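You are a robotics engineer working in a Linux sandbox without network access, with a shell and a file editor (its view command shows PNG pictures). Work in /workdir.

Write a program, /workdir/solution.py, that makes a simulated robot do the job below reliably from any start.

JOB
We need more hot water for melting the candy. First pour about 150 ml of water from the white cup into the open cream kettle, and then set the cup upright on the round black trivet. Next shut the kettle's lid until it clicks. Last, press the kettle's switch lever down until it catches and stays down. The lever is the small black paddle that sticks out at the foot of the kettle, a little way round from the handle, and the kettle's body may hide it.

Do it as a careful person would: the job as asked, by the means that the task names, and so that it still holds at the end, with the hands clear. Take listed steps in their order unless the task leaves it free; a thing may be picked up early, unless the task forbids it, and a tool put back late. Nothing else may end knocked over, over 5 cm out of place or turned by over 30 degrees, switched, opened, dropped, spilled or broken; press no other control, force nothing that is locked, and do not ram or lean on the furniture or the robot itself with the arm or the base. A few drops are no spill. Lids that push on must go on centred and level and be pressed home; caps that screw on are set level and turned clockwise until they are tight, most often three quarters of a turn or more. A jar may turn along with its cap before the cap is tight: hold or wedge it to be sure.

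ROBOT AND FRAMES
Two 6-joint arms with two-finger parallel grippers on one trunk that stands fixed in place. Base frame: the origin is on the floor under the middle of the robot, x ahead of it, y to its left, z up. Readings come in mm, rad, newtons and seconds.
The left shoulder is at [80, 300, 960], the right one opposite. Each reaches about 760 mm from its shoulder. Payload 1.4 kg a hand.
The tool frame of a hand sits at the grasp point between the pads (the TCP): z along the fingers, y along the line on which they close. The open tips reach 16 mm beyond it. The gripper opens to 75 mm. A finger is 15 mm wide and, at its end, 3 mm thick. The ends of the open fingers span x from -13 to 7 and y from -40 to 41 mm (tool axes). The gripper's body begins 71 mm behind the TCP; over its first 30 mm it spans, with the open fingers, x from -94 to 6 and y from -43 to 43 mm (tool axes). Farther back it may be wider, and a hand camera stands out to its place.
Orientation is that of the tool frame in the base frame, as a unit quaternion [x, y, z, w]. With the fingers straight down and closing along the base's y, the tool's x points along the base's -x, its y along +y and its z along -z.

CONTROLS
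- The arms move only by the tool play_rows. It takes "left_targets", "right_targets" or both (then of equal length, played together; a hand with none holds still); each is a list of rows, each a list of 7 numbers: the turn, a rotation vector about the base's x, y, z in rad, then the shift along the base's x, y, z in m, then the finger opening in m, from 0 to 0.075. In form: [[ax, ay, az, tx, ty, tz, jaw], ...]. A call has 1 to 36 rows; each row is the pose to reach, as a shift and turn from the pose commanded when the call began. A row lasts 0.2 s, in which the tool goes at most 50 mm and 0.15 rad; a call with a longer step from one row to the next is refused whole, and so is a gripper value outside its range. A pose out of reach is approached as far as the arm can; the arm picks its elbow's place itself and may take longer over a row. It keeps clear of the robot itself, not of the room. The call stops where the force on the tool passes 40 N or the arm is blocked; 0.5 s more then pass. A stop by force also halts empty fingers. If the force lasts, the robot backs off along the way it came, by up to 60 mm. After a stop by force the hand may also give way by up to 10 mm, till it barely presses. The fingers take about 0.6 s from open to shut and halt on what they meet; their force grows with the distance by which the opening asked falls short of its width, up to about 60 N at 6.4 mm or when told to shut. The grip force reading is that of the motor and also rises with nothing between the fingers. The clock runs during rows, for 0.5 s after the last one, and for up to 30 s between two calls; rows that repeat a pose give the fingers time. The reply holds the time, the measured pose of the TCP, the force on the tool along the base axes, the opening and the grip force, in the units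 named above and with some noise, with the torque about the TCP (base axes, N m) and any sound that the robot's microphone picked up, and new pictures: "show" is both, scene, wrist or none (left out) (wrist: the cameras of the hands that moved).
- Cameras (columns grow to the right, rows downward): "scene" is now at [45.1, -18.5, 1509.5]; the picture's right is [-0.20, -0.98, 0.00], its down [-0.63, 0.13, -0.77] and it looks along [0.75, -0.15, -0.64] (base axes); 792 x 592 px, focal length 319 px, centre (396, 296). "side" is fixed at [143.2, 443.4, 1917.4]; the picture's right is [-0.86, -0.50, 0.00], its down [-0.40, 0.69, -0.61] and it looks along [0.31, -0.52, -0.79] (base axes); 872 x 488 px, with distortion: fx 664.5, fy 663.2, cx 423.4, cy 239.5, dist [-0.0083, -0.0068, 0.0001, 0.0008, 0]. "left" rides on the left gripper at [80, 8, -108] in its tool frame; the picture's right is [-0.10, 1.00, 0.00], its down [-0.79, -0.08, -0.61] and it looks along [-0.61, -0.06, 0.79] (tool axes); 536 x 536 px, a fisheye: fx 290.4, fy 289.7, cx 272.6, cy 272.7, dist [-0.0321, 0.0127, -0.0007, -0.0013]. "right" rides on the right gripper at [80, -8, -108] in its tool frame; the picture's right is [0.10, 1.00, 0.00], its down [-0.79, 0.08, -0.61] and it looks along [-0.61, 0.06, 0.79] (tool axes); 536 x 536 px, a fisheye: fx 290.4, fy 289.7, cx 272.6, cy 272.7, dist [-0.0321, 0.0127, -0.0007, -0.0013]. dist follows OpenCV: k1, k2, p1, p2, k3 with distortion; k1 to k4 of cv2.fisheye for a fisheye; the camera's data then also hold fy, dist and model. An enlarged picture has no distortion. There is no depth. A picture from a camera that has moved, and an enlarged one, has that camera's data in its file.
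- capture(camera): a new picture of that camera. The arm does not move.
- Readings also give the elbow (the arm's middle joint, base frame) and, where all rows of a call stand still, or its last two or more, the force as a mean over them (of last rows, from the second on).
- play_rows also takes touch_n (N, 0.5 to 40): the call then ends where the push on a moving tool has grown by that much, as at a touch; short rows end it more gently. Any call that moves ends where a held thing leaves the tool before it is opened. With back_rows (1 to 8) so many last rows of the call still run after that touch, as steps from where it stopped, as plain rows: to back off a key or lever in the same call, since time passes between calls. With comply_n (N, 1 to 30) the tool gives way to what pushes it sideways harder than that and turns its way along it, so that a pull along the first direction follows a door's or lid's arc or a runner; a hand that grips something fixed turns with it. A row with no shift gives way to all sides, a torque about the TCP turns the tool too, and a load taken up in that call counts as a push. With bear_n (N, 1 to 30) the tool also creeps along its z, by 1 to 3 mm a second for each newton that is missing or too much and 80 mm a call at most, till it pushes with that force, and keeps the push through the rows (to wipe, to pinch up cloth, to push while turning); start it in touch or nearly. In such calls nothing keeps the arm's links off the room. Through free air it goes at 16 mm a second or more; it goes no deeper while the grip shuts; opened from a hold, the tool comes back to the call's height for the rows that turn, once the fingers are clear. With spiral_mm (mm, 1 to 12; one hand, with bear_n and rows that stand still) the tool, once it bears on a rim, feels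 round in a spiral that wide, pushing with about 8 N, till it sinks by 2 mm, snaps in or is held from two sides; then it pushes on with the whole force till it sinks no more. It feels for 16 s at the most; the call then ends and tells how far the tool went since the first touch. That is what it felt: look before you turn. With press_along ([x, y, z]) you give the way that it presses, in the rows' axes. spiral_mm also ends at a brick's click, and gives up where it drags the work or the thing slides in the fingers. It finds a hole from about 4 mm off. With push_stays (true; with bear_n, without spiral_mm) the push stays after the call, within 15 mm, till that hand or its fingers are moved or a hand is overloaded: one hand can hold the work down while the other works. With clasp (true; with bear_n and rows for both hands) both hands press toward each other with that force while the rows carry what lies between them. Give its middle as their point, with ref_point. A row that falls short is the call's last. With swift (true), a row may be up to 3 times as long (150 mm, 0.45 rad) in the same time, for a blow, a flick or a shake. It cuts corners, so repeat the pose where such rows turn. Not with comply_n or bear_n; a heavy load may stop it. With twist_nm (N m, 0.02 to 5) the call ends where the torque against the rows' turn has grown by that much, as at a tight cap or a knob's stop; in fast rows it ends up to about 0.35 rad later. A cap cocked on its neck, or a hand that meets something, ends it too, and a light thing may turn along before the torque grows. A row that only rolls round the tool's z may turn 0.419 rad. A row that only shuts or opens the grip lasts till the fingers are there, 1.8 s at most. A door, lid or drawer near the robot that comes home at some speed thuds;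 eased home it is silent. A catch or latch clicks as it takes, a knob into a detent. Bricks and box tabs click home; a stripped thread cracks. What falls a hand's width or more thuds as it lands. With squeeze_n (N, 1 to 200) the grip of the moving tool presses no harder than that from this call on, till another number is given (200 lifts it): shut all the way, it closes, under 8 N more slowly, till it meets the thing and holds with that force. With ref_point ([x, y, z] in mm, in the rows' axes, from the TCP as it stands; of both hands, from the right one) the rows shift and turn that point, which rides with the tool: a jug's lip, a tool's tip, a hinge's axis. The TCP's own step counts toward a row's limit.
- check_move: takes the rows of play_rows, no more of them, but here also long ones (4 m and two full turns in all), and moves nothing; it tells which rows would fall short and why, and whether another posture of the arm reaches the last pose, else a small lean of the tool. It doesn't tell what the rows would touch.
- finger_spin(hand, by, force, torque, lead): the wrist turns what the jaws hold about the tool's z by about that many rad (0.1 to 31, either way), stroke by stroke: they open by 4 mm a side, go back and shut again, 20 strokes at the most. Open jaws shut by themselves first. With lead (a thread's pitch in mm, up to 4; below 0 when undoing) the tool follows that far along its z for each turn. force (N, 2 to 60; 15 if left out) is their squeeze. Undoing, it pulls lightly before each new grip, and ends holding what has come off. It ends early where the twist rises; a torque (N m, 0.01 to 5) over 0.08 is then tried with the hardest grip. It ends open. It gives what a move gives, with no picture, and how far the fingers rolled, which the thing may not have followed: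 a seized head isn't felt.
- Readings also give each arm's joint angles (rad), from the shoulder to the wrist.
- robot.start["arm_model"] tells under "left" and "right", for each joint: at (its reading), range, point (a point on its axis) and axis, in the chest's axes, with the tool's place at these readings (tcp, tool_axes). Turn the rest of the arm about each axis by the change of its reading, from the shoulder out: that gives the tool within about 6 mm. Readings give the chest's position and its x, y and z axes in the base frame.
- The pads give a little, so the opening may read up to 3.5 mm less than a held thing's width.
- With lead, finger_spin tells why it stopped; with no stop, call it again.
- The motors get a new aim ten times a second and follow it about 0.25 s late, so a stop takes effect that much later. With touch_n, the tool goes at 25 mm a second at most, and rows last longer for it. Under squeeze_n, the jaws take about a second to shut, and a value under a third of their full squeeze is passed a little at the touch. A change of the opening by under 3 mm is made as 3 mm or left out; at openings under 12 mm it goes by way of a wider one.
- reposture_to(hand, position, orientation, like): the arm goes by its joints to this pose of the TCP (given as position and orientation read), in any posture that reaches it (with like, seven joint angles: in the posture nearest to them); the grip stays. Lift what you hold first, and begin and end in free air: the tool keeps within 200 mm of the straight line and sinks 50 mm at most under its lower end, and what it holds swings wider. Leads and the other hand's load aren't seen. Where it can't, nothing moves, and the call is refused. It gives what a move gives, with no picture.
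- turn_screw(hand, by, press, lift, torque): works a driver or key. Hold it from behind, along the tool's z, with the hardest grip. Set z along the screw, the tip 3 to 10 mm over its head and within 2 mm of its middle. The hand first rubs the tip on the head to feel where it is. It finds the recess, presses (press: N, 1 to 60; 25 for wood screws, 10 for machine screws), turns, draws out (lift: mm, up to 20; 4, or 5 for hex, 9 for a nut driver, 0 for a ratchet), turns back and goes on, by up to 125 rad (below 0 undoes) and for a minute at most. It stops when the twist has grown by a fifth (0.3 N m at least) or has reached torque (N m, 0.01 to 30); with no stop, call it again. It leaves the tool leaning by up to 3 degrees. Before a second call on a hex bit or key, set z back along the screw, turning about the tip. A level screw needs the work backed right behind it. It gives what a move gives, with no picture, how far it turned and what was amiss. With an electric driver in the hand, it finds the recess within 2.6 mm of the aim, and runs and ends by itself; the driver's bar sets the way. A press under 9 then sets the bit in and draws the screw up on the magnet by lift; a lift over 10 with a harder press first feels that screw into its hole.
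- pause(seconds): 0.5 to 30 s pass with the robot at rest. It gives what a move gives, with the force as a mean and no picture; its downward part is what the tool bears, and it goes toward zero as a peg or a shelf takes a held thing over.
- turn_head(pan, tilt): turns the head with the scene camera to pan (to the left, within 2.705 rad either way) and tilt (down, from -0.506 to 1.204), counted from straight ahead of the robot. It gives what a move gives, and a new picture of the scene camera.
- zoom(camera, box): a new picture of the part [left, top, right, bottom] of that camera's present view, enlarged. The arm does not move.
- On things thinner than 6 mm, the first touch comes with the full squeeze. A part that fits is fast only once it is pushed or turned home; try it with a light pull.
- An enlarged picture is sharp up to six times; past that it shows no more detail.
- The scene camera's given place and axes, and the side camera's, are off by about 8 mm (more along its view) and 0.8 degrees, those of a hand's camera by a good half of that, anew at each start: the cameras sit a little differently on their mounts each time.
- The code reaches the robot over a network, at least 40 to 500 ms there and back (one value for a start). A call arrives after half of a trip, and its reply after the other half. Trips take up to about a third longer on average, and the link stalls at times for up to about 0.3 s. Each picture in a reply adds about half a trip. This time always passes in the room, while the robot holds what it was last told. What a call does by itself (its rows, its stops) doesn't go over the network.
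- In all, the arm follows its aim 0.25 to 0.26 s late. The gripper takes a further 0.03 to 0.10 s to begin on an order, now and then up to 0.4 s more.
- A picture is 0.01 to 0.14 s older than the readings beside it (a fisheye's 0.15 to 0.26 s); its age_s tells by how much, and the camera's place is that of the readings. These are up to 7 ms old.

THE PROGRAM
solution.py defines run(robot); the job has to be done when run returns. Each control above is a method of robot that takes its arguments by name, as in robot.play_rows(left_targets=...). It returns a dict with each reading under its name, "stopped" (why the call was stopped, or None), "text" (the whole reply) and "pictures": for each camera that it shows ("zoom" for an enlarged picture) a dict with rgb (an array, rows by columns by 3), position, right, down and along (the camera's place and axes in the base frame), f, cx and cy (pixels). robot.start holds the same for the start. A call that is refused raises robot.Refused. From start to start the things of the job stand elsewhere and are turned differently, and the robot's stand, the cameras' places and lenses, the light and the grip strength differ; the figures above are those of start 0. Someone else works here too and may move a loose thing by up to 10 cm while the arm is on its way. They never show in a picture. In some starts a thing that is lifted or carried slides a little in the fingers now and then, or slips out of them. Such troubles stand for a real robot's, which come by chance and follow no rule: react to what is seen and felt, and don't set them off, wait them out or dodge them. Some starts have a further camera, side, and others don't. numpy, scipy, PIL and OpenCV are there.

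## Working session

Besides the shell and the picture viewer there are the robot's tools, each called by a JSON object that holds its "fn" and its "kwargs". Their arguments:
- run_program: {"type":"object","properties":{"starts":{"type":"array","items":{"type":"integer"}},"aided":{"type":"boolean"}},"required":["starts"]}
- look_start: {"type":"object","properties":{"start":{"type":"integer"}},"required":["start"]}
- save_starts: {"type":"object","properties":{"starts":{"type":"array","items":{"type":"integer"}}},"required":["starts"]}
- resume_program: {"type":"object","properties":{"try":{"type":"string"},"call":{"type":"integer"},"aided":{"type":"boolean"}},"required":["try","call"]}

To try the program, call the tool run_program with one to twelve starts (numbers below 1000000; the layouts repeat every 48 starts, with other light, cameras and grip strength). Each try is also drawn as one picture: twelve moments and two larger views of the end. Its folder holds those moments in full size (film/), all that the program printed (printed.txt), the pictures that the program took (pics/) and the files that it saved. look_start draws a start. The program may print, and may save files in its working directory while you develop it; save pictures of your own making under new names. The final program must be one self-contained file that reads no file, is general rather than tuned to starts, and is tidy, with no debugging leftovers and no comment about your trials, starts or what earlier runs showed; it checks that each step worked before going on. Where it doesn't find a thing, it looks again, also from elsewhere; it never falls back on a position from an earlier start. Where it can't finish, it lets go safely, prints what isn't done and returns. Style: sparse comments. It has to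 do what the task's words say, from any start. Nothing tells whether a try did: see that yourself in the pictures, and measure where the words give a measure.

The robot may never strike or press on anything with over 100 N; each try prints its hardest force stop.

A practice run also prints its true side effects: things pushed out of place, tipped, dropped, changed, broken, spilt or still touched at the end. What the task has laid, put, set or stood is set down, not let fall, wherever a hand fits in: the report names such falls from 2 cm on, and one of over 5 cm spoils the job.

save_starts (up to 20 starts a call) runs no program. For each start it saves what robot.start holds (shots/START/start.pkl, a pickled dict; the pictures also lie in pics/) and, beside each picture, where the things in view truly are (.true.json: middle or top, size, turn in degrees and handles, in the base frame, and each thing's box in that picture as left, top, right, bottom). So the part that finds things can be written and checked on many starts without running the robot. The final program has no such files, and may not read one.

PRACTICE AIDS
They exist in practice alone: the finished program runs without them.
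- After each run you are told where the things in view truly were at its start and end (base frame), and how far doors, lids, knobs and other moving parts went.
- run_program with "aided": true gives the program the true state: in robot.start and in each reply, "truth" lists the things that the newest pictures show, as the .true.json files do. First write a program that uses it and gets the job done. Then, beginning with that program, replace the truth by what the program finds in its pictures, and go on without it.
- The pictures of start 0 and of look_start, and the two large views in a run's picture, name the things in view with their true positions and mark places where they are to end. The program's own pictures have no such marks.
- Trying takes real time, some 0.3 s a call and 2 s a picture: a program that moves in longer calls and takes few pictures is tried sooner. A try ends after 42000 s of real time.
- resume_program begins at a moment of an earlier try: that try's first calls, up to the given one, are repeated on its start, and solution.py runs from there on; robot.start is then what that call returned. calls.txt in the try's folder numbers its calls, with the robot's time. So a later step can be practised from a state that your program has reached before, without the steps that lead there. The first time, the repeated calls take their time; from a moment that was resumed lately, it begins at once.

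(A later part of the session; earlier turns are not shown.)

```bash
cd /workdir && cat src/d_plan.py
```

```text
# ---------------------------------------------------------------- planning

def excess(v):
    return np.maximum(v, 0)


def minimise(cost, low, high, count=900, rounds=22, guess=None):
    """Evolutionary search within a box; `cost` rates many candidates at once."""
    rng = np.random.default_rng(0)
    low, high = np.array(low, float), np.array(high, float)
    x = rng.uniform(low, high, (count, len(low)))
    if guess is not None:
        x[:30] = guess + np.linspace(0, 0.2, 30)[:, None] * (x[:30] - guess)
    c = cost(x)
    for k in range(rounds):
        keep = np.argsort(c)[:30]
        x, c = x[keep], c[keep]
        a, b, base = (x[rng.integers(n, size=120)] for n in (30, 30, max(4, 30 - 2 * k)))
        new = base + 0.6 * (a - b) + rng.normal(size=base.shape) * (high - low) * 0.05 * 0.85**k
        new = np.clip(new, low, high)
        x, c = np.vstack([x, new]), np.r_[c, cost(new)]
    return x[c.argmin()], c.min()


def strain(q, span):
    """Zero for an easy posture, 100 and more for one that the arm cannot take."""
    return 0.02 * excess(span - 480)**2 + 25 * excess(span - 508) + 1200 * excess(0.2 - joint_room(q))


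def crowding(gap, wanted):
    return 100 * (excess(wanted - gap) / wanted)**2


class Scene:
    """What stands on the counter, as far as it is known."""

    def __init__(self, kettle=None, cup=None, trivet=None):
        self.kettle, self.cup, self.trivet = kettle, cup, trivet

    def gap(self, points, lid=None):
        gaps = [points[..., 2] - COUNTER - 6] + ([self.kettle.gap(points, lid)] if self.kettle else [])
        for top, radius in ((self.cup, 45), (self.trivet, 90)):
            if top is not None:
                gaps.append(corner_gap(norm(points[..., :2] - top[:2]) - radius, points[..., 2] - top[2]))
        return np.min(gaps, axis=0)

    def arm_gaps(self, hand, q, jaw=0, lid=None):
        centres, radii = arm_balls(hand, q, jaw)
        return self.gap(centres, lid) - radii

    def route(self, hand, start, goal, jaw=0, hold=None):
        """Joint path that keeps clear of things and keeps a held cup from tilting further."""
        def rate(q):
            gap, tilt = self.arm_gaps(hand, q, jaw).min(-1), np.zeros(q.shape[:-1])
            if hold:
                rim, axes = hold.cup_pose(*tool_pose(hand, q))
                gap = np.minimum(gap, self.gap(placed(rim, axes, CUP_SHELL)).min(-1))
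                tilt = tilt_of(axes)
            return gap, tilt

        def path(bulge):
            return start + t * (goal - start) + 4 * t * (1 - t) * bulge[..., None, :]

        def cost(bulge):
            q = path(bulge)
            gap, tilt = rate(q)
            return (3 * excess(wanted - gap) + 6 * excess(tilt - steepest) + 1000 * excess(-joint_room(q))
                    + 1000 * excess(min(0.5, start[2], goal[2]) - q[..., 2])).max(-1) + 8 * norm(bulge)

        t = np.linspace(0, 1, 21)[:, None]
        ends, tilts = rate(np.array([start, goal]))
        wanted = np.interp(t[:, 0], [0, 0.3, 0.7, 1], np.minimum([ends[0], 45, 45, ends[1]], 45))
        steepest = max(tilts.max(), 20)
        bulge = np.zeros(6)
        if cost(bulge) > 3:
            bulge, worst = minimise(cost, [-0.6] * 6, [0.6] * 6, count=120, rounds=6)
            if worst > 70:
                raise Trouble(f"no free way for the {hand} arm")
        return path(bulge)[1:]


def fingertip(jaw, finger):
    return np.array([2, finger * (jaw / 2 + 2), 7])


def pointing(hand, target, angles, tip):
    axes = tool_axes(*np.moveaxis(angles, -1, 0))
    return joints_for(hand, target - axes @ tip, axes)


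def yielding(hand, q, tip, force):
    """Cost of how far the joints give under a downward push, and of their running out of range."""
    lever = jacobian(hand, q, tip)[..., 2]
    aim = q - lever * force / STIFFNESS
    return (lever**2 / STIFFNESS).sum(-1) + 100 * excess(0.05 - joint_room(aim))


def plan_sweep(scene, hand):
    """Joint path on which the shut fingertips tip the lid over, beside its knob."""
    kettle, tip = scene.kettle, fingertip(0.0, 0)
    angles = np.array([LID_OPEN + 28, LID_OPEN, 65, 48, 30])
    near = 27 * np.sign((shoulder(hand) - kettle.foot) @ kettle.axes[:, 1])
    spots = np.array([kettle.on_lid([-70, near, 13], a) for a in angles])

    def cost(x):
        q, span = pointing(hand, spots, x[:, None], tip)
        gaps = np.min([scene.arm_gaps(hand, q[:, k], lid=min(a, LID_OPEN)) for k, a in enumerate(angles)], axis=0)
        return strain(q, span).max(-1) + crowding(gaps[:, 10:].min(-1), 25) + 0.1 * abs(x[:, 2])

    ahead = bearing(kettle.foot - shoulder(hand))
    x, worst = minimise(cost, [ahead - 60, 0, -90], [ahead + 60, 70, 90], 300, 6)
    return worst, hand, pointing(hand, spots, x, tip)[0]


class Press:
    """How a fingertip, or both (finger 0), can come down on a spot through the given heights."""

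    def __init__(self, scene, hand, spot, jaw, finger, heights, rolls):
        self.hand, self.jaw, self.finger, self.heights = hand, jaw, finger, np.array(heights)
        self.tip = fingertip(jaw, finger) + (0 if finger else np.array([3, 0, -6]))
        self.angles = np.array([bearing(spot - shoulder(hand)), 47.5, 0])
        self.aim_at(scene, spot, [80, 37.5, rolls])

    def joints(self, offset):
        return pointing(self.hand, self.spot + offset, self.angles, self.tip)[0]

    def aim_at(self, scene, spot, leeway):
        touching = [(1 - self.finger) // 2 + k for k in (0, 2)] if self.finger else range(10)

        def cost(x):
            q, span = pointing(self.hand, spot + self.heights[:, None] * UP, x[:, None], self.tip)
            gap = np.delete(scene.arm_gaps(self.hand, q, self.jaw), touching, -1).min((1, 2))
            return (strain(q, span).max(-1) + crowding(gap, 28) + yielding(self.hand, q[:, -1], self.tip, 30)
                    + 0.05 * abs(x[:, 2]) + 2 * excess(28 - x[:, 1]))

        self.spot = spot
        self.angles, self.cost = minimise(cost, self.angles - leeway, self.angles + leeway, 500, 10)

    def hover(self, scene, height):
        """Joint angles at a free place, from which the hand can move in straight."""
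        offsets = np.array([(x, y, height) for x in range(-80, 81, 10) for y in range(-80, 81, 10)], float)
        way = self.spot + np.linspace(offsets, self.heights[0] * UP, 5, axis=1)[:, :-1]
        q, span = pointing(self.hand, way, self.angles, self.tip)
        gaps = scene.arm_gaps(self.hand, q, self.jaw)
        cost = (strain(q, span)[:, 0] + crowding(gaps[:, 0].min(-1), 55) + 0.1 * norm(offsets)
                + crowding(gaps[..., 10:].min(-1), 28).sum(-1))
        return q[cost.argmin(), 0]


class Hold:
    """How the cup, too wide for the jaws, sits in a pinch on its wall, to the left of the slanted fingers.

    The cup's frame lies in the middle of its rim, with x toward the pinch.
    """

    def __init__(self, slant, sunk=42.0):
        self.slant = slant
        tool = tool_axes(90.0, slant)
        chord = max(sunk * np.cos(np.radians(slant)) + 9 * np.sin(np.radians(slant)), 30)
        wall = (np.sqrt(CUP_BORE**2 - chord**2 / 4) + CUP_RADIUS) / 2
        self.axes = tool.T
        self.origin = np.array([7, 0, 19 - sunk]) - self.axes @ [wall, -chord / 2, 0]

    def drooped(self):
        """The same hold once the cup hangs in it."""
        hold = copy.copy(self)
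        hold.axes = self.axes @ turn(LEFT, -3.0)
        hold.origin = self.origin + (self.axes - hold.axes) @ [CUP_BORE, 0, -10]
        return hold

    def as_seen(self, tool, rim, cup_axes):
        hold = copy.copy(self)
        hold.origin, axis = (rim - tool[0]) @ tool[1], cup_axes[:, 2] @ tool[1]
        hold.axes = Rotation.align_vectors([axis], [self.axes[:, 2]])[0].as_matrix() @ self.axes
        return hold

    def cup_pose(self, position, axes):
        return position + axes @ self.origin, axes @ self.axes

    def joints(self, hand, rim, cup_axes):
        tool = cup_axes @ self.axes.T
        return joints_for(hand, rim - tool @ self.origin, tool)


def plan_stand(scene, hand, hold, rim):
    """Cost and cup axes of the best side from which to pinch a cup that stands with its rim here."""
    axes = turn(UP, np.arange(0.0, 360, 5))
    q, span = hold.joints(hand, rim + np.array([0, 45])[:, None] * UP, axes[:, None])
    gap = Scene(scene.kettle, None, scene.trivet).arm_gaps(hand, q, 50).min((1, 2))
    cost = strain(q, span).max(-1) + crowding(gap, 45) + 10 * (q[:, 0, 4] - np.pi / 2)**2 + 5 * q[:, 0, 5]**2
    return cost.min(), axes[cost.argmin()]


def carrying(scene, hand, hold, rim, axes, room):
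    """Joint angles for poses of the held cup, and their cost in strain and in nearness to things."""
    q, span = hold.joints(hand, rim, axes)
    gaps = scene.arm_gaps(hand, q, 8).min(-1) - 4, scene.gap(placed(rim, axes, CUP_SHELL)).min(-1)
    return q, strain(q, span) + sum(crowding(gap, room) + 15 * excess(12 - gap) for gap in gaps)


def plan_showing(scene, hand, hold, tilt, eye, near):
    """Joint angles, close to those given, at which the eye looks into the tilted cup."""
    def pose(x):
        return x[..., :3], turn(heading(x[..., 3] + 90), tilt + 0 * x[..., 3]) @ turn(UP, x[..., 4])

    def cost(x):
        rim, axes = pose(x)
        q, effort = carrying(scene, hand, hold, rim, axes, 42)
        centres, radii = arm_balls(hand, q, 8)
        unseen = hidden(eye, placed(rim, axes, CUP_SHELL), centres, radii).mean(-1)
        facing = (unit(eye - rim) * axes[..., 2]).sum(-1)
        return effort + 700 * excess(unseen - 0.1)**2 + 200 * excess(0.85 - facing) + 25 * norm(q - near)

    mouth = scene.kettle.mouth
    middle = np.r_[mouth + [-110, -40, 70], bearing(eye - mouth), bearing(mouth - shoulder(hand)) - 90]
    half = np.array([130, 160, 110, 50, 70])
    return hold.joints(hand, *pose(minimise(cost, middle - half, middle + half, 500, 16)[0]))[0]


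class Pour:
    """The cup's way over the kettle, as a function of its tilt."""

    def __init__(self, scene, hand, hold, first, last, eye, guess=None):
        self.scene, self.hand, self.hold = Scene(scene.kettle), hand, hold
        self.knots = np.array([first - 13, first - 2, (first + last) / 2 + 2, last + 6])
        self.home = bearing(eye - scene.kettle.foot) % 360
        twist = bearing(scene.kettle.foot - shoulder(hand)) - 90
        low = [self.home - 80, twist - 70, -30, -45, -60, -60, -28, -28, -28, -28, 30, 20, 20, 20]
        high = [self.home + 80, twist + 70, 30, 45, 60, 60, 28, 28, 28, 28, 120, 90, 70, 60]
        self.shape, self.cost = minimise(self.rate, low, high, 400, 30, guess)

    def cup_pose(self, tilt, x):
        mix = np.stack([np.interp(tilt, self.knots, one) for one in np.eye(4)], -1)
        late = mix @ [0, 0, 0.5, 1]
        toward, twist = (x[..., None, k] + late * x[..., None, k + 2] for k in (0, 1))
        shift = mix[:, :1] * x[..., None, 4:6] + np.c_[1 - late, late] @ x[..., 6:10].reshape(x.shape[:-1] + (2, 2))
        lip = self.scene.kettle.mouth + np.concatenate([shift, mix @ x[..., 10:, None]], -1)
        lean = turn(heading(toward + 90), tilt + 0 * toward)
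        return lip - (lean @ heading(toward)[..., None])[..., 0] * 42, lean @ turn(UP, twist), lip, toward

    def joints(self, tilts):
        return self.hold.joints(self.hand, *self.cup_pose(np.array(tilts), self.shape)[:2])[0]

    def rate(self, x):
        rim, axes, lip, toward = self.cup_pose(np.interp([0, 0.5, 1, 1.5, 2, 2.5, 3], range(4), self.knots), x)
        effort = carrying(self.scene, self.hand, self.hold, rim, axes, 30)[1]
        over = (lip - self.scene.kettle.mouth)[:, 2:]
        landing = over + heading(toward[:, 2:]) * 1.8 * np.sqrt(over[..., 2:])
        off = np.maximum(norm(over[..., :2]), norm(landing[..., :2]))
        wetting = excess((unit(lip - rim) * axes[..., 0]).sum(-1) - 0.4).max(-1)
        worst = sum(0.7 * part.max(-1) + 0.3 * part.mean(-1) for part in (effort, 0.025 * off**2))
        return (worst + 200 * wetting + 0.25 * over[..., 2].mean(-1) + 0.06 * norm(x[:, 2:6])
                + 0.002 * ((toward - self.home)**2).mean(-1))
```

```bash
cd /workdir && cat src/a_geo.py src/b_arm.py src/c_world.py
```

```text
"""Pour 150 ml from the cup into the kettle, stand the cup on the trivet, shut the lid, switch on.

Lengths are in mm, joint angles in rad and all other angles in degrees.
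"""
import copy

import cv2
import numpy as np
from scipy import ndimage
from scipy.spatial.transform import Rotation

AHEAD, LEFT, UP = np.eye(3)


class Trouble(Exception):
    """A step cannot be finished."""


# ---------------------------------------------------------------- geometry

def norm(v):
    return np.linalg.norm(v, axis=-1)


def unit(v):
    return np.asarray(v, float) / norm(v)[..., None]


def wrap(angle):
    return (angle + 180) % 360 - 180


def turn(axis, angle):
    vec = np.radians(angle)[..., None] * unit(axis)
    return Rotation.from_rotvec(vec.reshape(-1, 3)).as_matrix().reshape(vec.shape + (3,))


def heading(angle):
    a = np.radians(angle)
    return np.stack([np.cos(a), np.sin(a), 0 * a], -1)


def bearing(v):
    return np.degrees(np.arctan2(v[..., 1], v[..., 0]))


def tilt_of(axes):
    return np.degrees(np.arccos(np.clip(axes[..., 2, 2], -1, 1)))


def placed(origin, axes, points):
    return origin[..., None, :] + points @ np.swapaxes(axes, -1, -2)


def tool_axes(head, dip, roll=0.0):
    """Fingers along a heading and dipped; at roll 0 the camera is beneath them."""
    return turn(UP, head) @ turn(LEFT, 90 + dip) @ turn(UP, roll)


# ---------------------------------------------------------------- arms

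SIDE = {"left": 1, "right": -1}
UPPER_ARM, FOREARM, WRIST = 264.0, 252.2, 73.8
ELBOW_OFFSET = -0.24013
TOOL = np.array([43.6, 0, 166.3])
LOW = np.array([-2.58, -1.536, 0.035, -1.536, 0.035, -2.059])
HIGH = np.array([3.02, 2.059, 3.054, 1.536, 3.107, 2.059])
STIFFNESS = np.array([80, 80, 80, 10, 10, 10]) * 1000.0  # N mm / rad
FRICTION = np.array([3.5, 12, 7.5, 7, 5, 4.5]) / 1000  # rad by which a joint trails


def shoulder(hand):
    return np.array([60.0, 300 * SIDE[hand], 960])


def joints_for(hand, position, axes):
    """Joint angles for tool poses, and how far upper arm and forearm must span for them."""
    side = SIDE[hand]
    wrist = position - axes @ TOOL - shoulder(hand)
    pan = np.arctan2(wrist[..., 1], wrist[..., 0])
    cos, sin = np.cos(pan)[..., None], np.sin(pan)[..., None]
    out = axes[..., 0, :] * cos + axes[..., 1, :] * sin
    across = axes[..., 1, :] * cos - axes[..., 0, :] * sin
    up = axes[..., 2, :]
    dip = np.arctan2(-up[..., 2], out[..., 2])
    swing = np.arcsin(np.clip(across[..., 2], -1, 1))
    far = norm(wrist[..., :2]) - 20 - WRIST * np.cos(dip)
    high = wrist[..., 2] + WRIST * np.sin(dip)
    span = np.hypot(far, high)
    bend = np.arccos(np.clip((span**2 - UPPER_ARM**2 - FOREARM**2) / (2 * UPPER_ARM * FOREARM), -1, 0.98))
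    lift = np.arctan2(far, high) - np.arctan2(FOREARM * np.sin(bend), UPPER_ARM + FOREARM * np.cos(bend))
    elbow = bend - ELBOW_OFFSET
    x_along = out[..., 0] * np.cos(dip) - up[..., 0] * np.sin(dip)
    x_below = -out[..., 0] * np.sin(dip) - up[..., 0] * np.cos(dip)
    roll = np.arctan2(across[..., 0] * np.cos(swing) - x_along * np.sin(swing), x_below)
    pitch = dip + np.pi / 2 - lift - elbow
    return np.stack([-side * pan, lift, elbow, pitch, np.pi / 2 + side * swing, -side * roll], -1), span


def links(hand, q):
    """Places of the shoulder, the elbow and the two wrist joints."""
    out = heading(np.degrees(-SIDE[hand] * q[..., 0]))
    leans = np.cumsum(q[..., 1:4], -1) + [0, ELBOW_OFFSET, 0]
    chain = [shoulder(hand) + 20 * out]
    for k, length in enumerate((UPPER_ARM, FOREARM, WRIST)):
        lean = leans[..., k, None]
        chain.append(chain[-1] + length * (out * np.sin(lean) + UP * np.cos(lean)))
    return chain


def tool_pose(hand, q):
    side, a = SIDE[hand], np.degrees(q)
    axes = (turn(UP, -side * a[..., 0]) @ turn(LEFT, a[..., 1:4].sum(-1))
            @ turn(AHEAD, side * (90 - a[..., 4])) @ turn(UP, -side * a[..., 5]))
    return links(hand, q)[-1] + axes @ TOOL, axes


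def jacobian(hand, q, point):
    """Shift of a point of the tool for each joint, in mm / rad."""
    position, axes = tool_pose(hand, q[..., None, :] + 1e-4 * np.eye(7)[:, 1:])
    at = position + axes @ point
    return (at[..., 1:, :] - at[..., :1, :]) / 1e-4


def joint_room(q):
    return np.minimum(q - LOW, HIGH - q).min(-1)


def densify(path, step=0.03):
    parts = [np.linspace(a, b, int(abs(b - a).max() / step) + 2)[1:] for a, b in zip(path, path[1:])]
    return np.vstack([path[0]] + parts)


class Arm:
    """Moves one soft arm along joint paths, making up for its sag and friction."""

    def __init__(self, rig, hand):
        self.rig, self.hand = rig, hand
        self.aim = self.q
        self.jaw = self.opening
        self.drag = np.zeros(6)
        self.force, self.force_at = np.zeros(3), np.zeros(3)

    @property
    def pose(self):
        state = self.rig.state
        return (np.array(state[self.hand + "_position"], float),
                Rotation.from_quat(state[self.hand + "_orientation"]).as_matrix())

    @property
    def q(self):
        return joints_for(self.hand, *self.pose)[0]

    @property
    def opening(self):
        return self.rig.state[self.hand + "_opening"]

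    def give(self, q, force):
        return (jacobian(self.hand, q, self.force_at) @ force[..., None])[..., 0] / STIFFNESS

    def timed(self, path, speed, spin):
        path = densify(path)
        position, axes = tool_pose(self.hand, path)
        angles = Rotation.from_matrix(axes[1:] @ np.swapaxes(axes[:-1], 1, 2)).magnitude()
        times = np.max([norm(np.diff(position, axis=0)) / speed, np.degrees(angles) / spin,
                        abs(np.diff(path, axis=0)).max(1) / 0.5], axis=0)
        times = np.r_[0, np.cumsum(times + 1e-9)]
        count = int(times[-1] / 0.2 + min(2.0, np.sqrt(times[-1] / 0.2))) + 1
        pace = np.minimum(3, np.minimum(np.arange(count) + 1, count - np.arange(count)))
        at = np.cumsum(pace) / pace.sum() * times[-1]
        return np.stack([np.interp(at, times, column) for column in path.T], 1)

    def follow(self, path, speed=150, spin=28, jaw=None, force=None, lead=0, rest=0):
        """Runs through joint angles. The force that the tool bears changes over `lead` rows first."""
        start = self.q
        rows = self.timed([start, *path], speed, spin)
        rows = np.vstack([np.tile(start, (lead, 1)), rows, np.tile(rows[-1], (rest, 1))])
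        share = np.minimum(1, (np.arange(len(rows)) + 1) / (lead or len(rows) - rest))[:, None]
        forces = self.force + share * (0 if force is None else force - self.force)
        aims = rows - self.give(rows, forces)
        for k, step in enumerate(np.diff(np.vstack([start, rows]), axis=0)):
            self.drag = np.clip(self.drag + step / FRICTION, -1, 1)
            aims[k] += FRICTION * self.drag
        self.force = forces[-1]
        return self.play(aims, jaw)

    def grip(self, jaw, rows=4):
        return self.play(np.tile(self.aim, (rows, 1)), jaw)

    def play(self, aims, jaw=None):
        self.jaw = self.jaw if jaw is None else jaw
        aims = np.clip(aims, np.maximum(LOW, [-9, -9, 0.1 - ELBOW_OFFSET, -9, -9, -9]) + 0.02, HIGH - 0.02)
        aims = np.vstack([self.aim, aims])
        position, axes = tool_pose(self.hand, aims)
        angles = Rotation.from_matrix(axes[1:] @ np.swapaxes(axes[:-1], 1, 2)).magnitude()
        splits = np.maximum(norm(np.diff(position, axis=0)) / 45, angles / 0.135).astype(int) + 2
        aims = np.vstack([np.linspace(a, b, n)[1:] for a, b, n in zip(aims, aims[1:], splits)])
        for part in np.array_split(aims, (len(aims) + 35) // 36):
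            origin, frame = tool_pose(self.hand, self.aim)
            position, axes = tool_pose(self.hand, part)
            rows = np.c_[Rotation.from_matrix(axes @ frame.T).as_rotvec(), (position - origin) / 1000,
                         np.full(len(part), np.clip(self.jaw, 0, 75) / 1000)]
            reply = self.rig.call("play_rows", **{self.hand + "_targets": rows.tolist()})
            if reply["stopped"] or "out of reach" in reply["text"]:
                self.aim = self.q
                return False
            self.aim = part[-1]
        return True


# ---------------------------------------------------------------- shapes

COUNTER = 910.0
CUP_HEIGHT, CUP_BORE, CUP_RADIUS = 95.0, 39.8, 43.7
KETTLE_TOP, TRIVET_TOP = 212.0, 18.0
HINGE, LID_OPEN, LID_AJAR = np.array([61.7, 0, 215]), 82.0, 3.0
KNOB = np.array([-74.5, 0, 12])  # its root, from the hinge
PADDLE = 116 * heading(-60.0) + 42 * UP
FINGER = np.array([[-33.5, 0, -23.4], [-10.6, 0, 11.7], [5.4, 0, 16.3], [5.4, 3, 16.3], [5.3, 7.5, -9.5],
                   [8.7, 16.7, -40.5], [8.7, 22.8, -56]])
CUP_OUTSIDE = np.array([(0, CUP_RADIUS), (-22, 43.3), (-45, 42.9), (-68, 39.6), (-91, 36.4), (-CUP_HEIGHT, 33.5)])
CUP_INSIDE = np.array([(0, CUP_BORE), (-45, 38.8), (-86.3, 32.7), (-86.4, 0)])


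def revolve(profile, step):
    return np.vstack([heading(np.arange(0.0, 360, step)) * r + z * UP for z, r in profile])


CUP_SHELL = revolve(CUP_OUTSIDE, 30)


def cup_volume(level, tilt):
    """Millilitres that lie below a level, counted from the middle of the tilted cup's rim."""
    z = np.arange(CUP_INSIDE[-2, 0] + 0.1, 0, 0.2)
    r = np.interp(-z, -CUP_INSIDE[:, 0], CUP_INSIDE[:, 1])
    lean = np.radians(max(tilt, 0.3))
    wet = np.clip((level - z * np.cos(lean)) / (r * np.sin(lean)), -1, 1)
    return (r**2 * (np.arccos(-wet) + wet * np.sqrt(1 - wet**2))).sum() * 0.2 / 1000


def spilling_tilt(volume):
    """The tilt at which the cup just keeps this much; water stands 2 mm proud of the lip."""
    tilts = np.arange(90.0, 0, -1)
    return np.interp(volume, [cup_volume(2 - CUP_BORE * np.sin(np.radians(t)), t) for t in tilts], tilts)


def cup_weight(volume):
    return -(2.75 + 0.0098 * volume) * UP


def hand_balls(hand, jaw):
    """The hand as balls (x, y, z, radius) in the tool frame; the first four are the fingers' ends."""
    finger = [(2, 2, 10, 5), (0, 4, -3, 8), (-3, 7, -18, 11), (-18, 9, -28, 11), (-6, 11, -36, 13),
              (-8, 14, -55, 16), (-35, 14, -55, 16), (-60, 11, -57, 14), (-82, 11, -58, 14)]
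    balls = [(x, s * (y + jaw / 2), z, r) for x, y, z, r in finger for s in (1, -1)]
    balls += [(x, y, -84, 19) for x in (-12, -44, -76) for y in (-30, 0, 30)]
    balls += [(-44, 0, z, 31) for z in (-120, -145, -168)] + [(-80, 0, -116, 22)]
    balls += [(x, y * SIDE[hand], z, r) for x, y, z, r in ((86, 8, -117, 19), (55, 6, -122, 9), (25, 4, -126, 9))]
    return np.array(balls, float)


def arm_balls(hand, q, jaw):
    balls = hand_balls(hand, jaw)
    _, elbow, cuff, wrist = links(hand, q)
    top = unit(np.cross(wrist - cuff, np.cross(UP, wrist - shoulder(hand))))
    along = [elbow + (cuff - elbow) * t for t in np.linspace(0, 1, 6)] + [(cuff + wrist) / 2, wrist + 52 * top]
    return (np.concatenate([placed(*tool_pose(hand, q), balls[:, :3]), np.stack(along, -2)], -2),
            np.r_[balls[:, 3], np.full(8, 42)])


def hidden(eye, points, centres, radii):
    """Which points lie behind one of the balls as seen from the eye."""
    rays, balls = points - eye, centres - eye
    along = unit(rays) @ np.swapaxes(balls, -1, -2)
    inside = ((balls**2).sum(-1) - radii**2)[..., None, :] < along**2
    return (inside & (along > 0) & (along < norm(rays)[..., None] + radii)).any(-1)


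def segment_gap(points, a, b):
    t = np.clip((points - a) @ (b - a) / ((b - a) @ (b - a)), 0, 1)
    return norm(points - a - t[..., None] * (b - a))


def corner_gap(a, b):
    return np.hypot(np.maximum(a, 0), np.maximum(b, 0)) + np.minimum(np.maximum(a, b), 0)


class Kettle:
    """Its frame stands on the counter, with x toward the handle."""

    def __init__(self, foot, axes, lid=LID_OPEN):
        self.foot, self.axes, self.lid = foot, axes, lid
        self.mouth = self.at(KETTLE_TOP * UP)

    def at(self, points):
        return self.foot + np.asarray(points) @ self.axes.T

    def on_lid(self, points, angle):
        return self.at(HINGE + np.asarray(points) @ turn(LEFT, angle).T)

    def parts(self, points, lid=None):
        """Distances to body, spout, band, base, foot, mouth, handle, lid, stem, knob and lever."""
        p = (points - self.foot) @ self.axes
        x, y, z = np.moveaxis(p, -1, 0)
        u, v, w = np.moveaxis((p - HINGE) @ turn(LEFT, self.lid if lid is None else lid), -1, 0)
        out, across, _ = np.moveaxis(p @ turn(UP, bearing(PADDLE)), -1, 0)
        r, on_lid, on_knob = np.hypot(x, y), np.hypot(u + HINGE[0], v), np.hypot(u - KNOB[0], v)
        loop = corner_gap(x + 0.031 * z - 99.5, abs(z - 127.3) - 38.5) - 30.3
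        dome = 12 - 7.8 * np.minimum(on_lid / 60, 1)**2
        return np.array([
            corner_gap(r - np.interp(z, [36, 124, KETTLE_TOP], [79.2, 70.3, 60.8]), abs(z - 124) - 87),
            segment_gap(p, np.array([-50, 0, 190]), np.array([-69, 0, 204])) - 9,
            corner_gap(abs(r - 60.8) - 1.5, abs(z - 207.5) - 3.5),
            corner_gap(r - 89.7, abs(z - 13) - 12),
            corner_gap(r - 77.7, abs(z - 25) - 15),
            corner_gap(r - 58, abs(z - 211) - 0.6),
            np.maximum(corner_gap(abs(loop) - 2.1, abs(y) - 1.1) - 9, 50 - x),
            corner_gap(np.maximum(on_lid - 59.4, -103 - u), np.maximum(-4.2 - w, w - dome)),
            corner_gap(on_knob - 5.5, abs(w - 14) - 8),
            corner_gap(on_knob - 8.8, abs(w - 24.6) - 1.5) - 3,
            corner_gap(corner_gap(abs(out - 105) - 22, abs(across) - 11), abs(z - 38) - 3)])

    def gap(self, points, lid=None):
        return self.parts(points, lid)[:-1].min(0)
```

```bash
cd /workdir && cat src/e_see.py src/f_rig.py src/z_debug.py; cat dev/lg.sh dev/fs.py dev/mock.py dev/ed.py
```

```text
# ---------------------------------------------------------------- seeing

DARK, LIGHT, PINK, CREAM = (1, 0, 0), (-1, 0, 0), (0, -0.6, 0.55), (0, 0.4, 0.5)  # what lies inside an edge
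GLARE = 1.01  # the white cup looks this much larger than it is


class View:
    """A picture with its camera. Edges are judged by brightness and by the cup's pinkish white."""

    def __init__(self, picture):
        self.picture, self.rgb, self.balls = picture, picture["rgb"], np.zeros((0, 4))
        self.eye = np.array(picture["position"], float)
        self.axes = np.array([picture[k] for k in ("right", "down", "along")], float).T
        self.focal = np.array([picture["f"], picture.get("fy") or picture["f"]])
        self.centre = np.array([picture["cx"], picture["cy"]]) - 0.5
        self.size = np.array(self.rgb.shape[1::-1])
        self.fisheye = picture.get("model") == "fisheye"
        rgb = self.rgb.astype(np.float32) + 12
        self.tones = np.dstack([rgb.mean(-1) / np.percentile(rgb, 75), np.log(rgb) @ np.float32([0.65, -1, 0.35])])
        self.slopes = {}

    def project(self, points):
        p = (points - self.eye) @ self.axes
        if not self.fisheye:
            return self.centre + self.focal * p[..., :2] / np.maximum(p[..., 2:], 1)
        off = np.hypot(p[..., :1], p[..., 1:2]) + 1e-9
        angle = np.arctan2(off, p[..., 2:])
        bent = angle * np.polyval([*self.picture["dist"][::-1], 1], angle**2)
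        return self.centre + self.focal * p[..., :2] * bent / off

    def rays(self, step):
        p = (np.dstack(np.meshgrid(*(np.arange(0, n, step) for n in self.size))) - self.centre) / self.focal
        off = norm(p) + 1e-9
        return unit(np.dstack([p, off / np.tan(off) if self.fisheye else 1 + 0 * off])) @ self.axes.T

    def screen(self, centres, radii):
        """Notes balls that stand in the way."""
        self.balls = np.vstack([self.balls, np.c_[centres, radii]])

    def shows(self, points):
        uv = self.project(points)
        within = ((uv > 4) & (uv < self.size - 5)).all(-1)
        if self.fisheye:
            within &= norm(uv - self.centre) < 0.55 * self.size[0]
        return within & ~hidden(self.eye, points, self.balls[:, :3], self.balls[:, 3])

    def contrast(self, uv, normals, kinds, blur):
        """How well edges of these kinds and directions fit the picture here, up to about 1."""
        if blur not in self.slopes:
            soft = cv2.GaussianBlur(self.tones, (0, 0), blur)
            down, right = (2.5 * blur * g for g in np.gradient(soft, axis=(0, 1)))
            window = np.ones((2 * round(1.5 * blur) + 1,) * 2)
            strongest = cv2.dilate(np.hypot(down, right), window) + np.float32([0.04, 0.012])
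            self.slopes[blur] = np.dstack([right / strongest, down / strongest])
        flat = uv.reshape(-1, uv.shape[-2], 2).astype(np.float32)
        g = cv2.remap(self.slopes[blur], flat, None, cv2.INTER_LINEAR).reshape(uv.shape[:-1] + (4,))
        light, pink = (g[..., k] * normals[..., 0] + g[..., k + 2] * normals[..., 1] for k in (0, 1))
        return light * kinds[..., 0] + excess(pink * kinds[..., 1]) + abs(light) * kinds[..., 2]

    def edge(self, line, inside, kind):
        """Rows of point, outward direction in the picture and kind, along a line in space."""
        uv = self.project(line)
        normals = unit(np.gradient(uv, axis=-2)[..., ::-1] * [1, -1] + 1e-9)
        normals *= np.sign(((uv - self.project(inside)[..., None, :]) * normals).sum((-1, -2), keepdims=True))
        return np.concatenate([line, normals, np.broadcast_to(kind, line.shape)], -1)

    def fit(self, edges, blur):
        return self.contrast(self.project(edges[..., :3]), edges[..., 3:5], edges[..., 5:], blur)

    def align(self, outline, origin, axes, leeway, grain):
        """Shifts and turns a thing, within the leeway, till its outline fits. Returns pose and fit."""
        leeway, used, fit = np.array(leeway) + 1e-6, np.zeros(6), 0

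        def rate(x):
            turns = Rotation.from_rotvec(x[:, 3:], degrees=True).as_matrix()
            uv = self.project(placed(middle + x[:, :3], turns, edges[:, :3] - middle))
            return self.contrast(uv, edges[:, 3:5], edges[:, 5:], blur).mean(-1)

        for coarse, share, count in ((4.5, 1, 120), (2.5, 0.5, 160), (1.5, 0.3, 240), (1, 0.12, 400)):
            edges = outline(self, origin, axes)
            edges = edges[self.shows(edges[:, :3])]
            if len(edges) < 40:
                return origin, axes, 0
            edges = edges[np.linspace(0, len(edges) - 1, min(count, len(edges))).astype(int)]
            middle = edges[:, :3].mean(0)
            blur = round(coarse * max(1.2, grain * self.focal[0] / norm(middle - self.eye)), 1)
            best, _ = minimise(lambda x: 0.02 * (((used + x) / leeway)**2).sum(-1) - rate(x),
                               -share * leeway, share * leeway, int(8000 * share), 30)
            fit, used = rate(best[None])[0], used + best
            turned = Rotation.from_rotvec(best[3:], degrees=True).as_matrix()
            origin, axes = middle + best[:3] + turned @ (origin - middle), turned @ axes
        return origin, axes, fit


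def kettle_outline(lid, step=3):
    def outline(view, foot, axes):
        kettle, rays = Kettle(foot, axes, lid), view.rays(step)
        middle = kettle.at([25, 0, 150]) - view.eye
        chord = np.sqrt(excess(195**2 - middle @ middle + (rays @ middle)**2))
        depth, far = excess(rays @ middle - chord), rays @ middle + chord
        part = np.full(depth.shape, -1)
        for _ in range(60):
            live = (part < 0) & (depth < far)
            gaps = kettle.parts(view.eye + rays[live] * depth[live, None])
            depth[live] += gaps.min(0)
            part[live] = np.where(gaps.min(0) < 0.3, gaps.argmin(0), -1)
        depth[part < 0] = np.inf
        rows = []
        for mask, kind in ((part > 2, DARK), (part == 0, CREAM)):
            valid = mask | (part <= 0)
            slope = np.dstack(np.gradient(-cv2.GaussianBlur(mask * 1.0, (0, 0), 1))[::-1])
            for a, b in ((np.s_[1:], np.s_[:-1]), (np.s_[:, 1:], np.s_[:, :-1])):
                on = (mask[a] != mask[b]) & valid[a] & valid[b]
                points = view.eye + (rays[a] + rays[b])[on] * np.minimum(depth[a], depth[b])[on, None] / 2
                rows.append(np.c_[points, unit((slope[a] + slope[b])[on] + 1e-9), np.tile(kind, (len(points), 1))])
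        return np.vstack(rows)
    return outline


def finger_outline(jaw):
    def outline(view, position, axes):
        return np.vstack([view.edge(placed(position, axes, (np.linspace(a, b, n)[1:-1] + jaw / 2 * LEFT) * [1, s, 1]),
                                    position + axes @ [0, s * (jaw / 2 + 5), -30], DARK)
                          for s in (1, -1) for a, b, n in zip(FINGER, FINGER[1:], (22, 7, 5, 14, 18, 12))])
    return outline


def cup_outline(view, rim, axes):
    points = placed(rim, axes, revolve(CUP_OUTSIDE, 3) * GLARE)
    sight = unit(rim - view.eye)
    right = unit(np.cross(view.axes[:, 1], sight))
    flat = (points - view.eye) @ np.c_[right, np.cross(sight, right)] / ((points - view.eye) @ sight)[:, None]
    hull = cv2.convexHull(np.float32(1000 * flat), returnPoints=False)[:, 0]
    hull = np.r_[hull, hull[0]]
    way = np.r_[0, np.cumsum(norm(np.diff(flat[hull], axis=0)))]
    line = np.stack([np.interp(np.linspace(0, way[-1], 170), way, column) for column in points[hull].T], 1)
    rows = [view.edge(line, rim - 40 * axes[:, 2], PINK)]
    if sight @ axes[:, 2] < -0.1:
        rows.append(view.edge(placed(rim, axes, revolve([(0, CUP_BORE)], 3) * GLARE), rim, DARK))
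    return np.vstack(rows)


def water_in(view, rim, axes):
    """Millilitres in the cup, from the height at which its lining changes colour; None if unseen."""
    way = np.linspace(0, len(CUP_INSIDE) - 1, 40000)
    z, r = (np.interp(way, range(len(CUP_INSIDE)), column)[:, None] for column in CUP_INSIDE.T)
    lining = r * heading(137.508 * np.arange(len(way))) + z * UP
    eye = (view.eye - rim) @ axes
    points = placed(rim, axes, GLARE * lining[norm(lining + (eye - lining) * z / (z - eye[2])) < CUP_BORE - 1.5])
    points = points[view.shows(points)]
    if len(points) < 500 or np.ptp(points[:, 2]) < 12:
        return None
    red = ndimage.map_coordinates(np.log(view.rgb + 12.0) @ [1, -1, 0], view.project(points).T[::-1], order=1)
    heights = (points[:, 2] - rim[2]) / GLARE
    levels = np.arange(heights.min(), heights.max() - 8, 0.2)
    above = (heights - levels[:, None]) / 1.5
    weights = [excess(s * above) * np.exp(-above**2 / 2) + 1e-9 for s in (1, -1)]
    dry, wet = (w @ red / w.sum(1) for w in weights)
    step = (dry - wet) * np.minimum(1, weights[1].sum(1) / 50)
    return cup_volume(levels[step.argmax()], tilt_of(axes)) if step.max() > 0.02 else None


# Arcs by which things are spotted: radius, height, angles from the side facing the camera, kind.
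KETTLE_ARCS = [(57, 211, -180, 170, DARK), (89, 2, -80, 80, DARK), (79, 36, -70, 70, LIGHT)]
CUP_ARCS = [(39, 95, -180, 170, DARK), (44, 95, 90, 270, PINK), (36, 2, -80, 80, PINK)]
TRIVET_ARCS = [(90.4, 9, -80, 80, DARK), (90.4, 15, 100, 260, DARK), (82, 15, -80, 80, LIGHT), (82, 8, 100, 260, LIGHT)]


def arc_outline(arcs, count):
    def outline(view, foot, axes=None):
        facing = bearing(view.eye - foot)[..., None]
        return np.concatenate([view.edge(foot[..., None, :] + r * heading(facing + np.linspace(a, b, count)) + z * UP,
                                         foot + z * UP, kind) for r, z, a, b, kind in arcs], -2)
    return outline


def likely_places(view, arcs, height):
    """The few places at this height where a thing's arcs fit the picture best."""
    feet = np.dstack(np.meshgrid(np.arange(240.0, 860, 4), np.arange(-640.0, 640, 4), [height]))
    fits = np.array([view.fit(arc_outline(arcs, 20)(view, row), 1.2).mean(-1) for row in feet])
    peaks = (fits == ndimage.maximum_filter(fits, 21)) & (fits > 0.15)
    return feet[peaks][np.argsort(-fits[peaks])[:3]]


def glows(view, point):
    """Whether a blue lamp shines near this point."""
    blue = np.log(cv2.GaussianBlur(view.rgb, (0, 0), 1.5) + 12.0) @ [-1, 0, 1]
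    blue = blue[view.rays(1) @ unit(point - view.eye) > 0.96]
    return (blue > np.median(blue) + 0.3).sum() > 25


# ---------------------------------------------------------------- the robot

class Rig:
    """The robot's latest readings, its arms and its cameras."""

    def __init__(self, robot):
        self.robot, self.state, self.clicks = robot, dict(robot.start), 0
        self.overview = robot.start["pictures"]["scene"]
        self.gaze = tuple(robot.start["head pan, tilt"])
        self.shifts = {camera: np.zeros(3) for camera in ("scene", *SIDE)}
        self.arms = {hand: Arm(self, hand) for hand in SIDE}

    def call(self, name, **arguments):
        reply = getattr(self.robot, name)(**arguments)
        self.state.update(reply)
        self.overview = (reply.get("pictures") or {}).get("scene", self.overview)
        self.clicks += any("heard" in line and "click" in line for line in reply["text"].splitlines())
        return reply

    @property
    def eye(self):
        return self.overview["position"] + self.shifts["scene"]

    def scene_view(self, picture):
        view = View(picture)
        view.eye += self.shifts["scene"]
        for arm in self.arms.values():
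            view.screen(*arm_balls(arm.hand, arm.q, arm.opening))
        return view

    def looks(self):
        """Views of the counter: as the head stands, then to both sides, then ahead again."""
        self.call("capture", camera="scene")
        yield self.scene_view(self.overview)
        for aside in (-0.5, 0.5, 0):
            self.call("turn_head", pan=self.gaze[0] + aside, tilt=self.gaze[1])
            yield self.scene_view(self.overview)

    def close_up(self, point, reach):
        view = self.scene_view(self.overview)
        half = view.size * np.clip(reach * view.focal[1] / ((point - view.eye) @ view.axes[:, 2]) / view.size[1],
                                   1 / 12, 1 / 2)
        middle = np.clip(view.project(point), half, view.size - half)
        box = np.r_[middle - half, middle + half].astype(int).tolist()
        return self.scene_view(self.call("zoom", camera="scene", box=box)["pictures"]["zoom"])

    def wrist_view(self, arm):
        """A hand's view, with its camera's place corrected by where the open fingers show."""
        view = View(self.call("capture", camera=arm.hand)["pictures"][arm.hand])
        position, axes = arm.pose
        if arm.opening > 40:
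            seen, _, fit = view.align(finger_outline(arm.opening), position, axes, [11, 11, 11, 0, 0, 0], 0.5)
            if fit > 0.62:
                self.shifts[arm.hand] = (position - seen) @ axes
        view.eye += axes @ self.shifts[arm.hand]
        balls = hand_balls(arm.hand, arm.opening)[:-3]
        view.screen(placed(position, axes, balls[:, :3]), balls[:, 3])
        return view


import pickle, sys
np.set_printoptions(precision=0, suppress=True, linewidth=200)
MOVES=[]; LOG=[]; SHOTS=[]; BRIEF=[]; JOB=[]
def log(*a): LOG.append('%3d %s'%(getattr(JOB[0].rig,'n',0),' '.join(str(x) for x in a)))
def _wrap(cls,name,after):
    f=getattr(cls,name)
    def g(self,*a,**k):
        r=f(self,*a,**k); after(self,r,*a,**k); return r
    setattr(cls,name,g)
_wrap(Job,'__init__',lambda s,r,*a,**k:JOB.append(s))
def _call(s,r,name,**k):
    s.n=getattr(s,'n',0)+1
    ex=[l for l in r['text'].split('\n') if 'heard' in l or 'out of reach' in l]
    if r.get('stopped') or ex: log('!!',r.get('stopped'),*ex)
    if r.get('stopped'): BRIEF.append('STOP@%d'%s.n)
_wrap(Rig,'call',_call)
def _align(v,r,outline,o,A,*a):
    fr=sys._getframe(2); who=fr.f_code.co_qualname.split('.')[1]
    log('align',who,'%.2f'%r[2],r[0],'d',r[0]-o,'tilt %.1f>%.1f'%(tilt_of(A),tilt_of(r[1])),'yaw %.0f'%bearing(r[1][:,0]),'open',[a.opening for a in JOB[0].rig.arms.values()])
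    if who!='wrist_view':
        SHOTS.append(dict(who=who,n=JOB[0].rig.n,pic=dict(v.picture,rgb=cv2.imencode('.png',v.rgb)[1]),eye=v.eye.copy(),balls=v.balls,guess=(o,A),got=r,edges=outline(v,*r[:2]),args=a,pose={h:x.pose for h,x in JOB[0].rig.arms.items()}))
        if r[2]<.45: BRIEF.append('low:%s=%.2f'%(who,r[2]))
_wrap(View,'align',_align)
def _seen(s,r,*a,**k):
    log('water',r); BRIEF.append('o%.1f'%s.carrier.opening+('/%dml'%r if r is not None else ''))
_wrap(Job,'measure_water',_seen); _wrap(Job,'pick_cup',_seen)
_wrap(Press,'aim_at',lambda s,r,*a,**k:log('press plan',s.hand,'%.0f'%s.cost,s.angles))
_wrap(Job,'choose_hold',lambda s,r,*a,**k:BRIEF.append('%s%d %dml'%(r[0].hand[0],r[1].slant,s.water)))
_wrap(Job,'plan_pour',lambda s,r,*a,**k:log('pour plan',a[0],a[1].slant,'%.0f'%r.cost,r.shape))
def _follow(s,r,path,**k):
    who=sys._getframe(2).f_code.co_name
    if who=='move': who=sys._getframe(3).f_code.co_name
    log('  follow',s.hand,who,s.pose[0],'err',s.pose[0]-tool_pose(s.hand,np.array(path[-1]))[0],'F',s.force,np.array(s.rig.state[s.hand+'_ft_force']),'o',s.opening)
    MOVES.append((s.hand,who,s.aim,s.q,s.drag,s.give(s.q,s.force),r))
    e=norm(s.pose[0]-tool_pose(s.hand,np.array(path[-1]))[0])
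    if e>13 and who!='press': BRIEF.append('err%d@%d'%(e,s.rig.n))
    if who=='press' and 'click' in s.rig.state['text']: BRIEF.append('%s:click%dN'%(s.hand[0],s.force[2]))
_wrap(Arm,'follow',_follow)
_glows=glows
def glows(*a):
    r=_glows(*a); BRIEF.append('lit' if r else 'UNLIT'); return r
_run=run
def run(robot):
    try: _run(robot)
    finally:
        print(*BRIEF,'t%d'%JOB[0].rig.state['clock']); open('log.txt','w').write('\n'.join(LOG)+'\n'); pickle.dump(MOVES,open('moves.pkl','wb')); pickle.dump(SHOTS,open('fits.pkl','wb'))
# lg.sh run from to
grep -v -e wrist_view -e water /workdir/runs/$1/log.txt | awk -v a=$2 -v b=$3 '$1>=a && $1<=b' | sed 's/open.*//; s/  */ /g; s/\([0-9]\)\.\([] ]\)/\1\2/g; s/\[ /[/g; s/follow //; s/align //'
# fs.py cols width run[:n,n|who] ...
import sys; from common import *; from S import *
def fits(run):
    out=pickle.load(open(glob.glob(f'/workdir/runs/{run}/fits.pkl')[0],'rb'))
    for s in out:
        s['v']=v=View(dict(s['pic'],rgb=cv2.imdecode(s['pic']['rgb'],1))); v.eye=s['eye']; v.balls=s['balls'] if 'balls' in s else np.c_[s['hand'][0],s['hand'][1]]
    return out
if __name__=='__main__':
    ims=[]
    for a in sys.argv[3:]:
        run,_,sel=a.partition(':')
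        for s in fits(run):
            if not sel or str(s['n']) in sel.split(',') or s['who'] in sel.split(','):
                e=s['edges']; e=e[s['v'].shows(e[:,:3])]; im=draw(s['v'],e) if len(e) else s['v'].rgb.copy(); cv2.putText(im,'%s %d %.2f'%(run[9:],s['n'],s['got'][2]),(6,30),0,1,(255,255,0),2); ims.append(im)
    sheet(ims,int(sys.argv[1]),int(sys.argv[2]))
"""Dry run of the control flow with a perfect arm and stubbed vision: mock.py starts..."""
import sys,os,io,contextlib; from common import *; import S; from S import *
os.makedirs('/tmp/mock',exist_ok=True); os.chdir('/tmp/mock')
class Robot:
    class Refused(Exception): pass
    def __init__(s,n,dk=(0,0)):
        s.start,T=load(n); s.st=dict(s.start); d=np.r_[dk,0]
        s.K=Kettle(np.array(T['kettle']['centre'][:2]+[910.])+[11,-30,0]+d,turn(UP,110.))
        s.cup=(np.array(T['white cup']['centre'][:2]+[1005.])+d,np.eye(3)); s.triv=np.array(T['trivet']['centre'][:2]+[910.])+d
        s.water=200.; s.held=None; s.gap=99; s.cupgap=99; s.off=0; s.t=0; s.clicked=set()
    def reply(s,text='',**p): return dict(s.st,stopped=None,text=text,pictures=p,clock=s.t)
    def capture(s,camera): return s.reply(**{camera:s.start['pictures'][camera]})
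    def zoom(s,camera,box): return s.reply(zoom=s.start['pictures'][camera])
    def turn_head(s,**k): return s.capture('scene')
    def play_rows(s,**k):
        (key,rows),=k.items(); h=key.split('_')[0]; p0=np.array(s.st[h+'_position'],float); A0=Rotation.from_quat(s.st[h+'_orientation']); text=''
        assert 0<len(rows)<=36; job=S.JOB[-1]; arm=job.rig.arms[h]; p0,A0=tool_pose(h,arm.aim); A0=Rotation.from_matrix(A0)
        names=[sys._getframe(i).f_code.co_name for i in range(1,10)]
        for r in rows:
            p=p0+1000*np.array(r[3:6]); A=(Rotation.from_rotvec(r[:3])*A0).as_matrix(); s.t+=.2
            q=joints_for(h,p,A)[0]; q=q+arm.give(q,arm.force)-FRICTION*arm.drag; p,A=tool_pose(h,q); jaw=r[6]*1000
            if jaw==0 and not s.held and 'pick_cup' in names: s.held=(h,(s.cup[0]-p)@A,A.T@s.cup[1])
            if s.held and s.held[0]==h:
                if jaw>10: s.held=None; s.cup=(np.r_[s.cup[0][:2],1023. if norm((s.cup[0]-s.triv)[:2])<90 else 1005.],np.eye(3))
                else:
                    jaw=8.; s.cup=(p+A@s.held[1],A@s.held[2]); t=tilt_of(s.cup[1]); w=cup_volume(2-CUP_BORE*np.sin(np.radians(t)),t)
                    s.cupgap=min(s.cupgap,s.K.gap(placed(*s.cup,CUP_SHELL)).min())
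                    if w<s.water: s.water=w; R=placed(*s.cup,revolve([(0,42)],5)); s.off=max(s.off,norm((R[R[:,2].argmin()]-s.K.mouth)[:2]))
            elif jaw==0 and 'grip' in names: jaw=21.
            if 'travel' in names and jaw>0: s.gap=min(s.gap,Scene(s.K).arm_gaps(h,q,jaw).min())
            if jaw==0 and 'travel' not in names: s.K.lid=3.
        if 'press' in names and arm.force[2]>12: text='heard: click'
        s.st.update({h+'_position':p,h+'_orientation':Rotation.from_matrix(A).as_quat(),h+'_opening':jaw}); return s.reply(text)
def align(v,outline,o,A,*a):
    n=outline.__qualname__
    if 'kettle' in n: return R.K.foot+0,R.K.axes,.6
    if 'cup' in n: return R.cup[0],Rotation.align_vectors([R.cup[1][:,2]],[A[:,2]])[0].as_matrix()@A,.6
    return (R.triv if 'arc' in n else o),A,.6
def kettle_outline(lid,step=3):
    def kettle(v,f,A): return np.full((5,8),-abs(lid-R.K.lid))
    return kettle
S.View.align=align; S.kettle_outline=kettle_outline; S.View.fit=lambda v,e,b:e[:,0]; S.View.shows=lambda v,p:np.ones(len(p),bool)
S.likely_places=lambda *a:[np.array([500.,0,910])]; S.water_in=lambda *a:R.water; S.glows=lambda *a:True
exec(open('/workdir/src/z_debug.py').read(),S.__dict__)
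for a in sys.argv[1:]:
    n,*dk=map(int,a.split(',')); R=Robot(n,dk or (0,0)); del S.JOB[:],S.BRIEF[:],S.LOG[:],S.SHOTS[:]
    with contextlib.redirect_stdout(io.StringIO()) as f: S.run(R)
    out=f.getvalue().split('\n')
    print(a,R.K.foot[:2].astype(int),*[o for o in out[:-2] if 'Poured' not in o],*[b.split()[0].split(':')[0] for b in S.BRIEF if b[0] in 'lre' and b!='lit'],'gap%d cup%d off%d left%d t%d'%(R.gap,R.cupgap,R.off,R.water,R.t),flush=True)
def sub(f,a,b,n=1):
    p='/workdir/src/'+f+'.py'; s=open(p).read()
    assert s.count(a)==n,(f,a,s.count(a))
    open(p,'w').write(s.replace(a,b))
```

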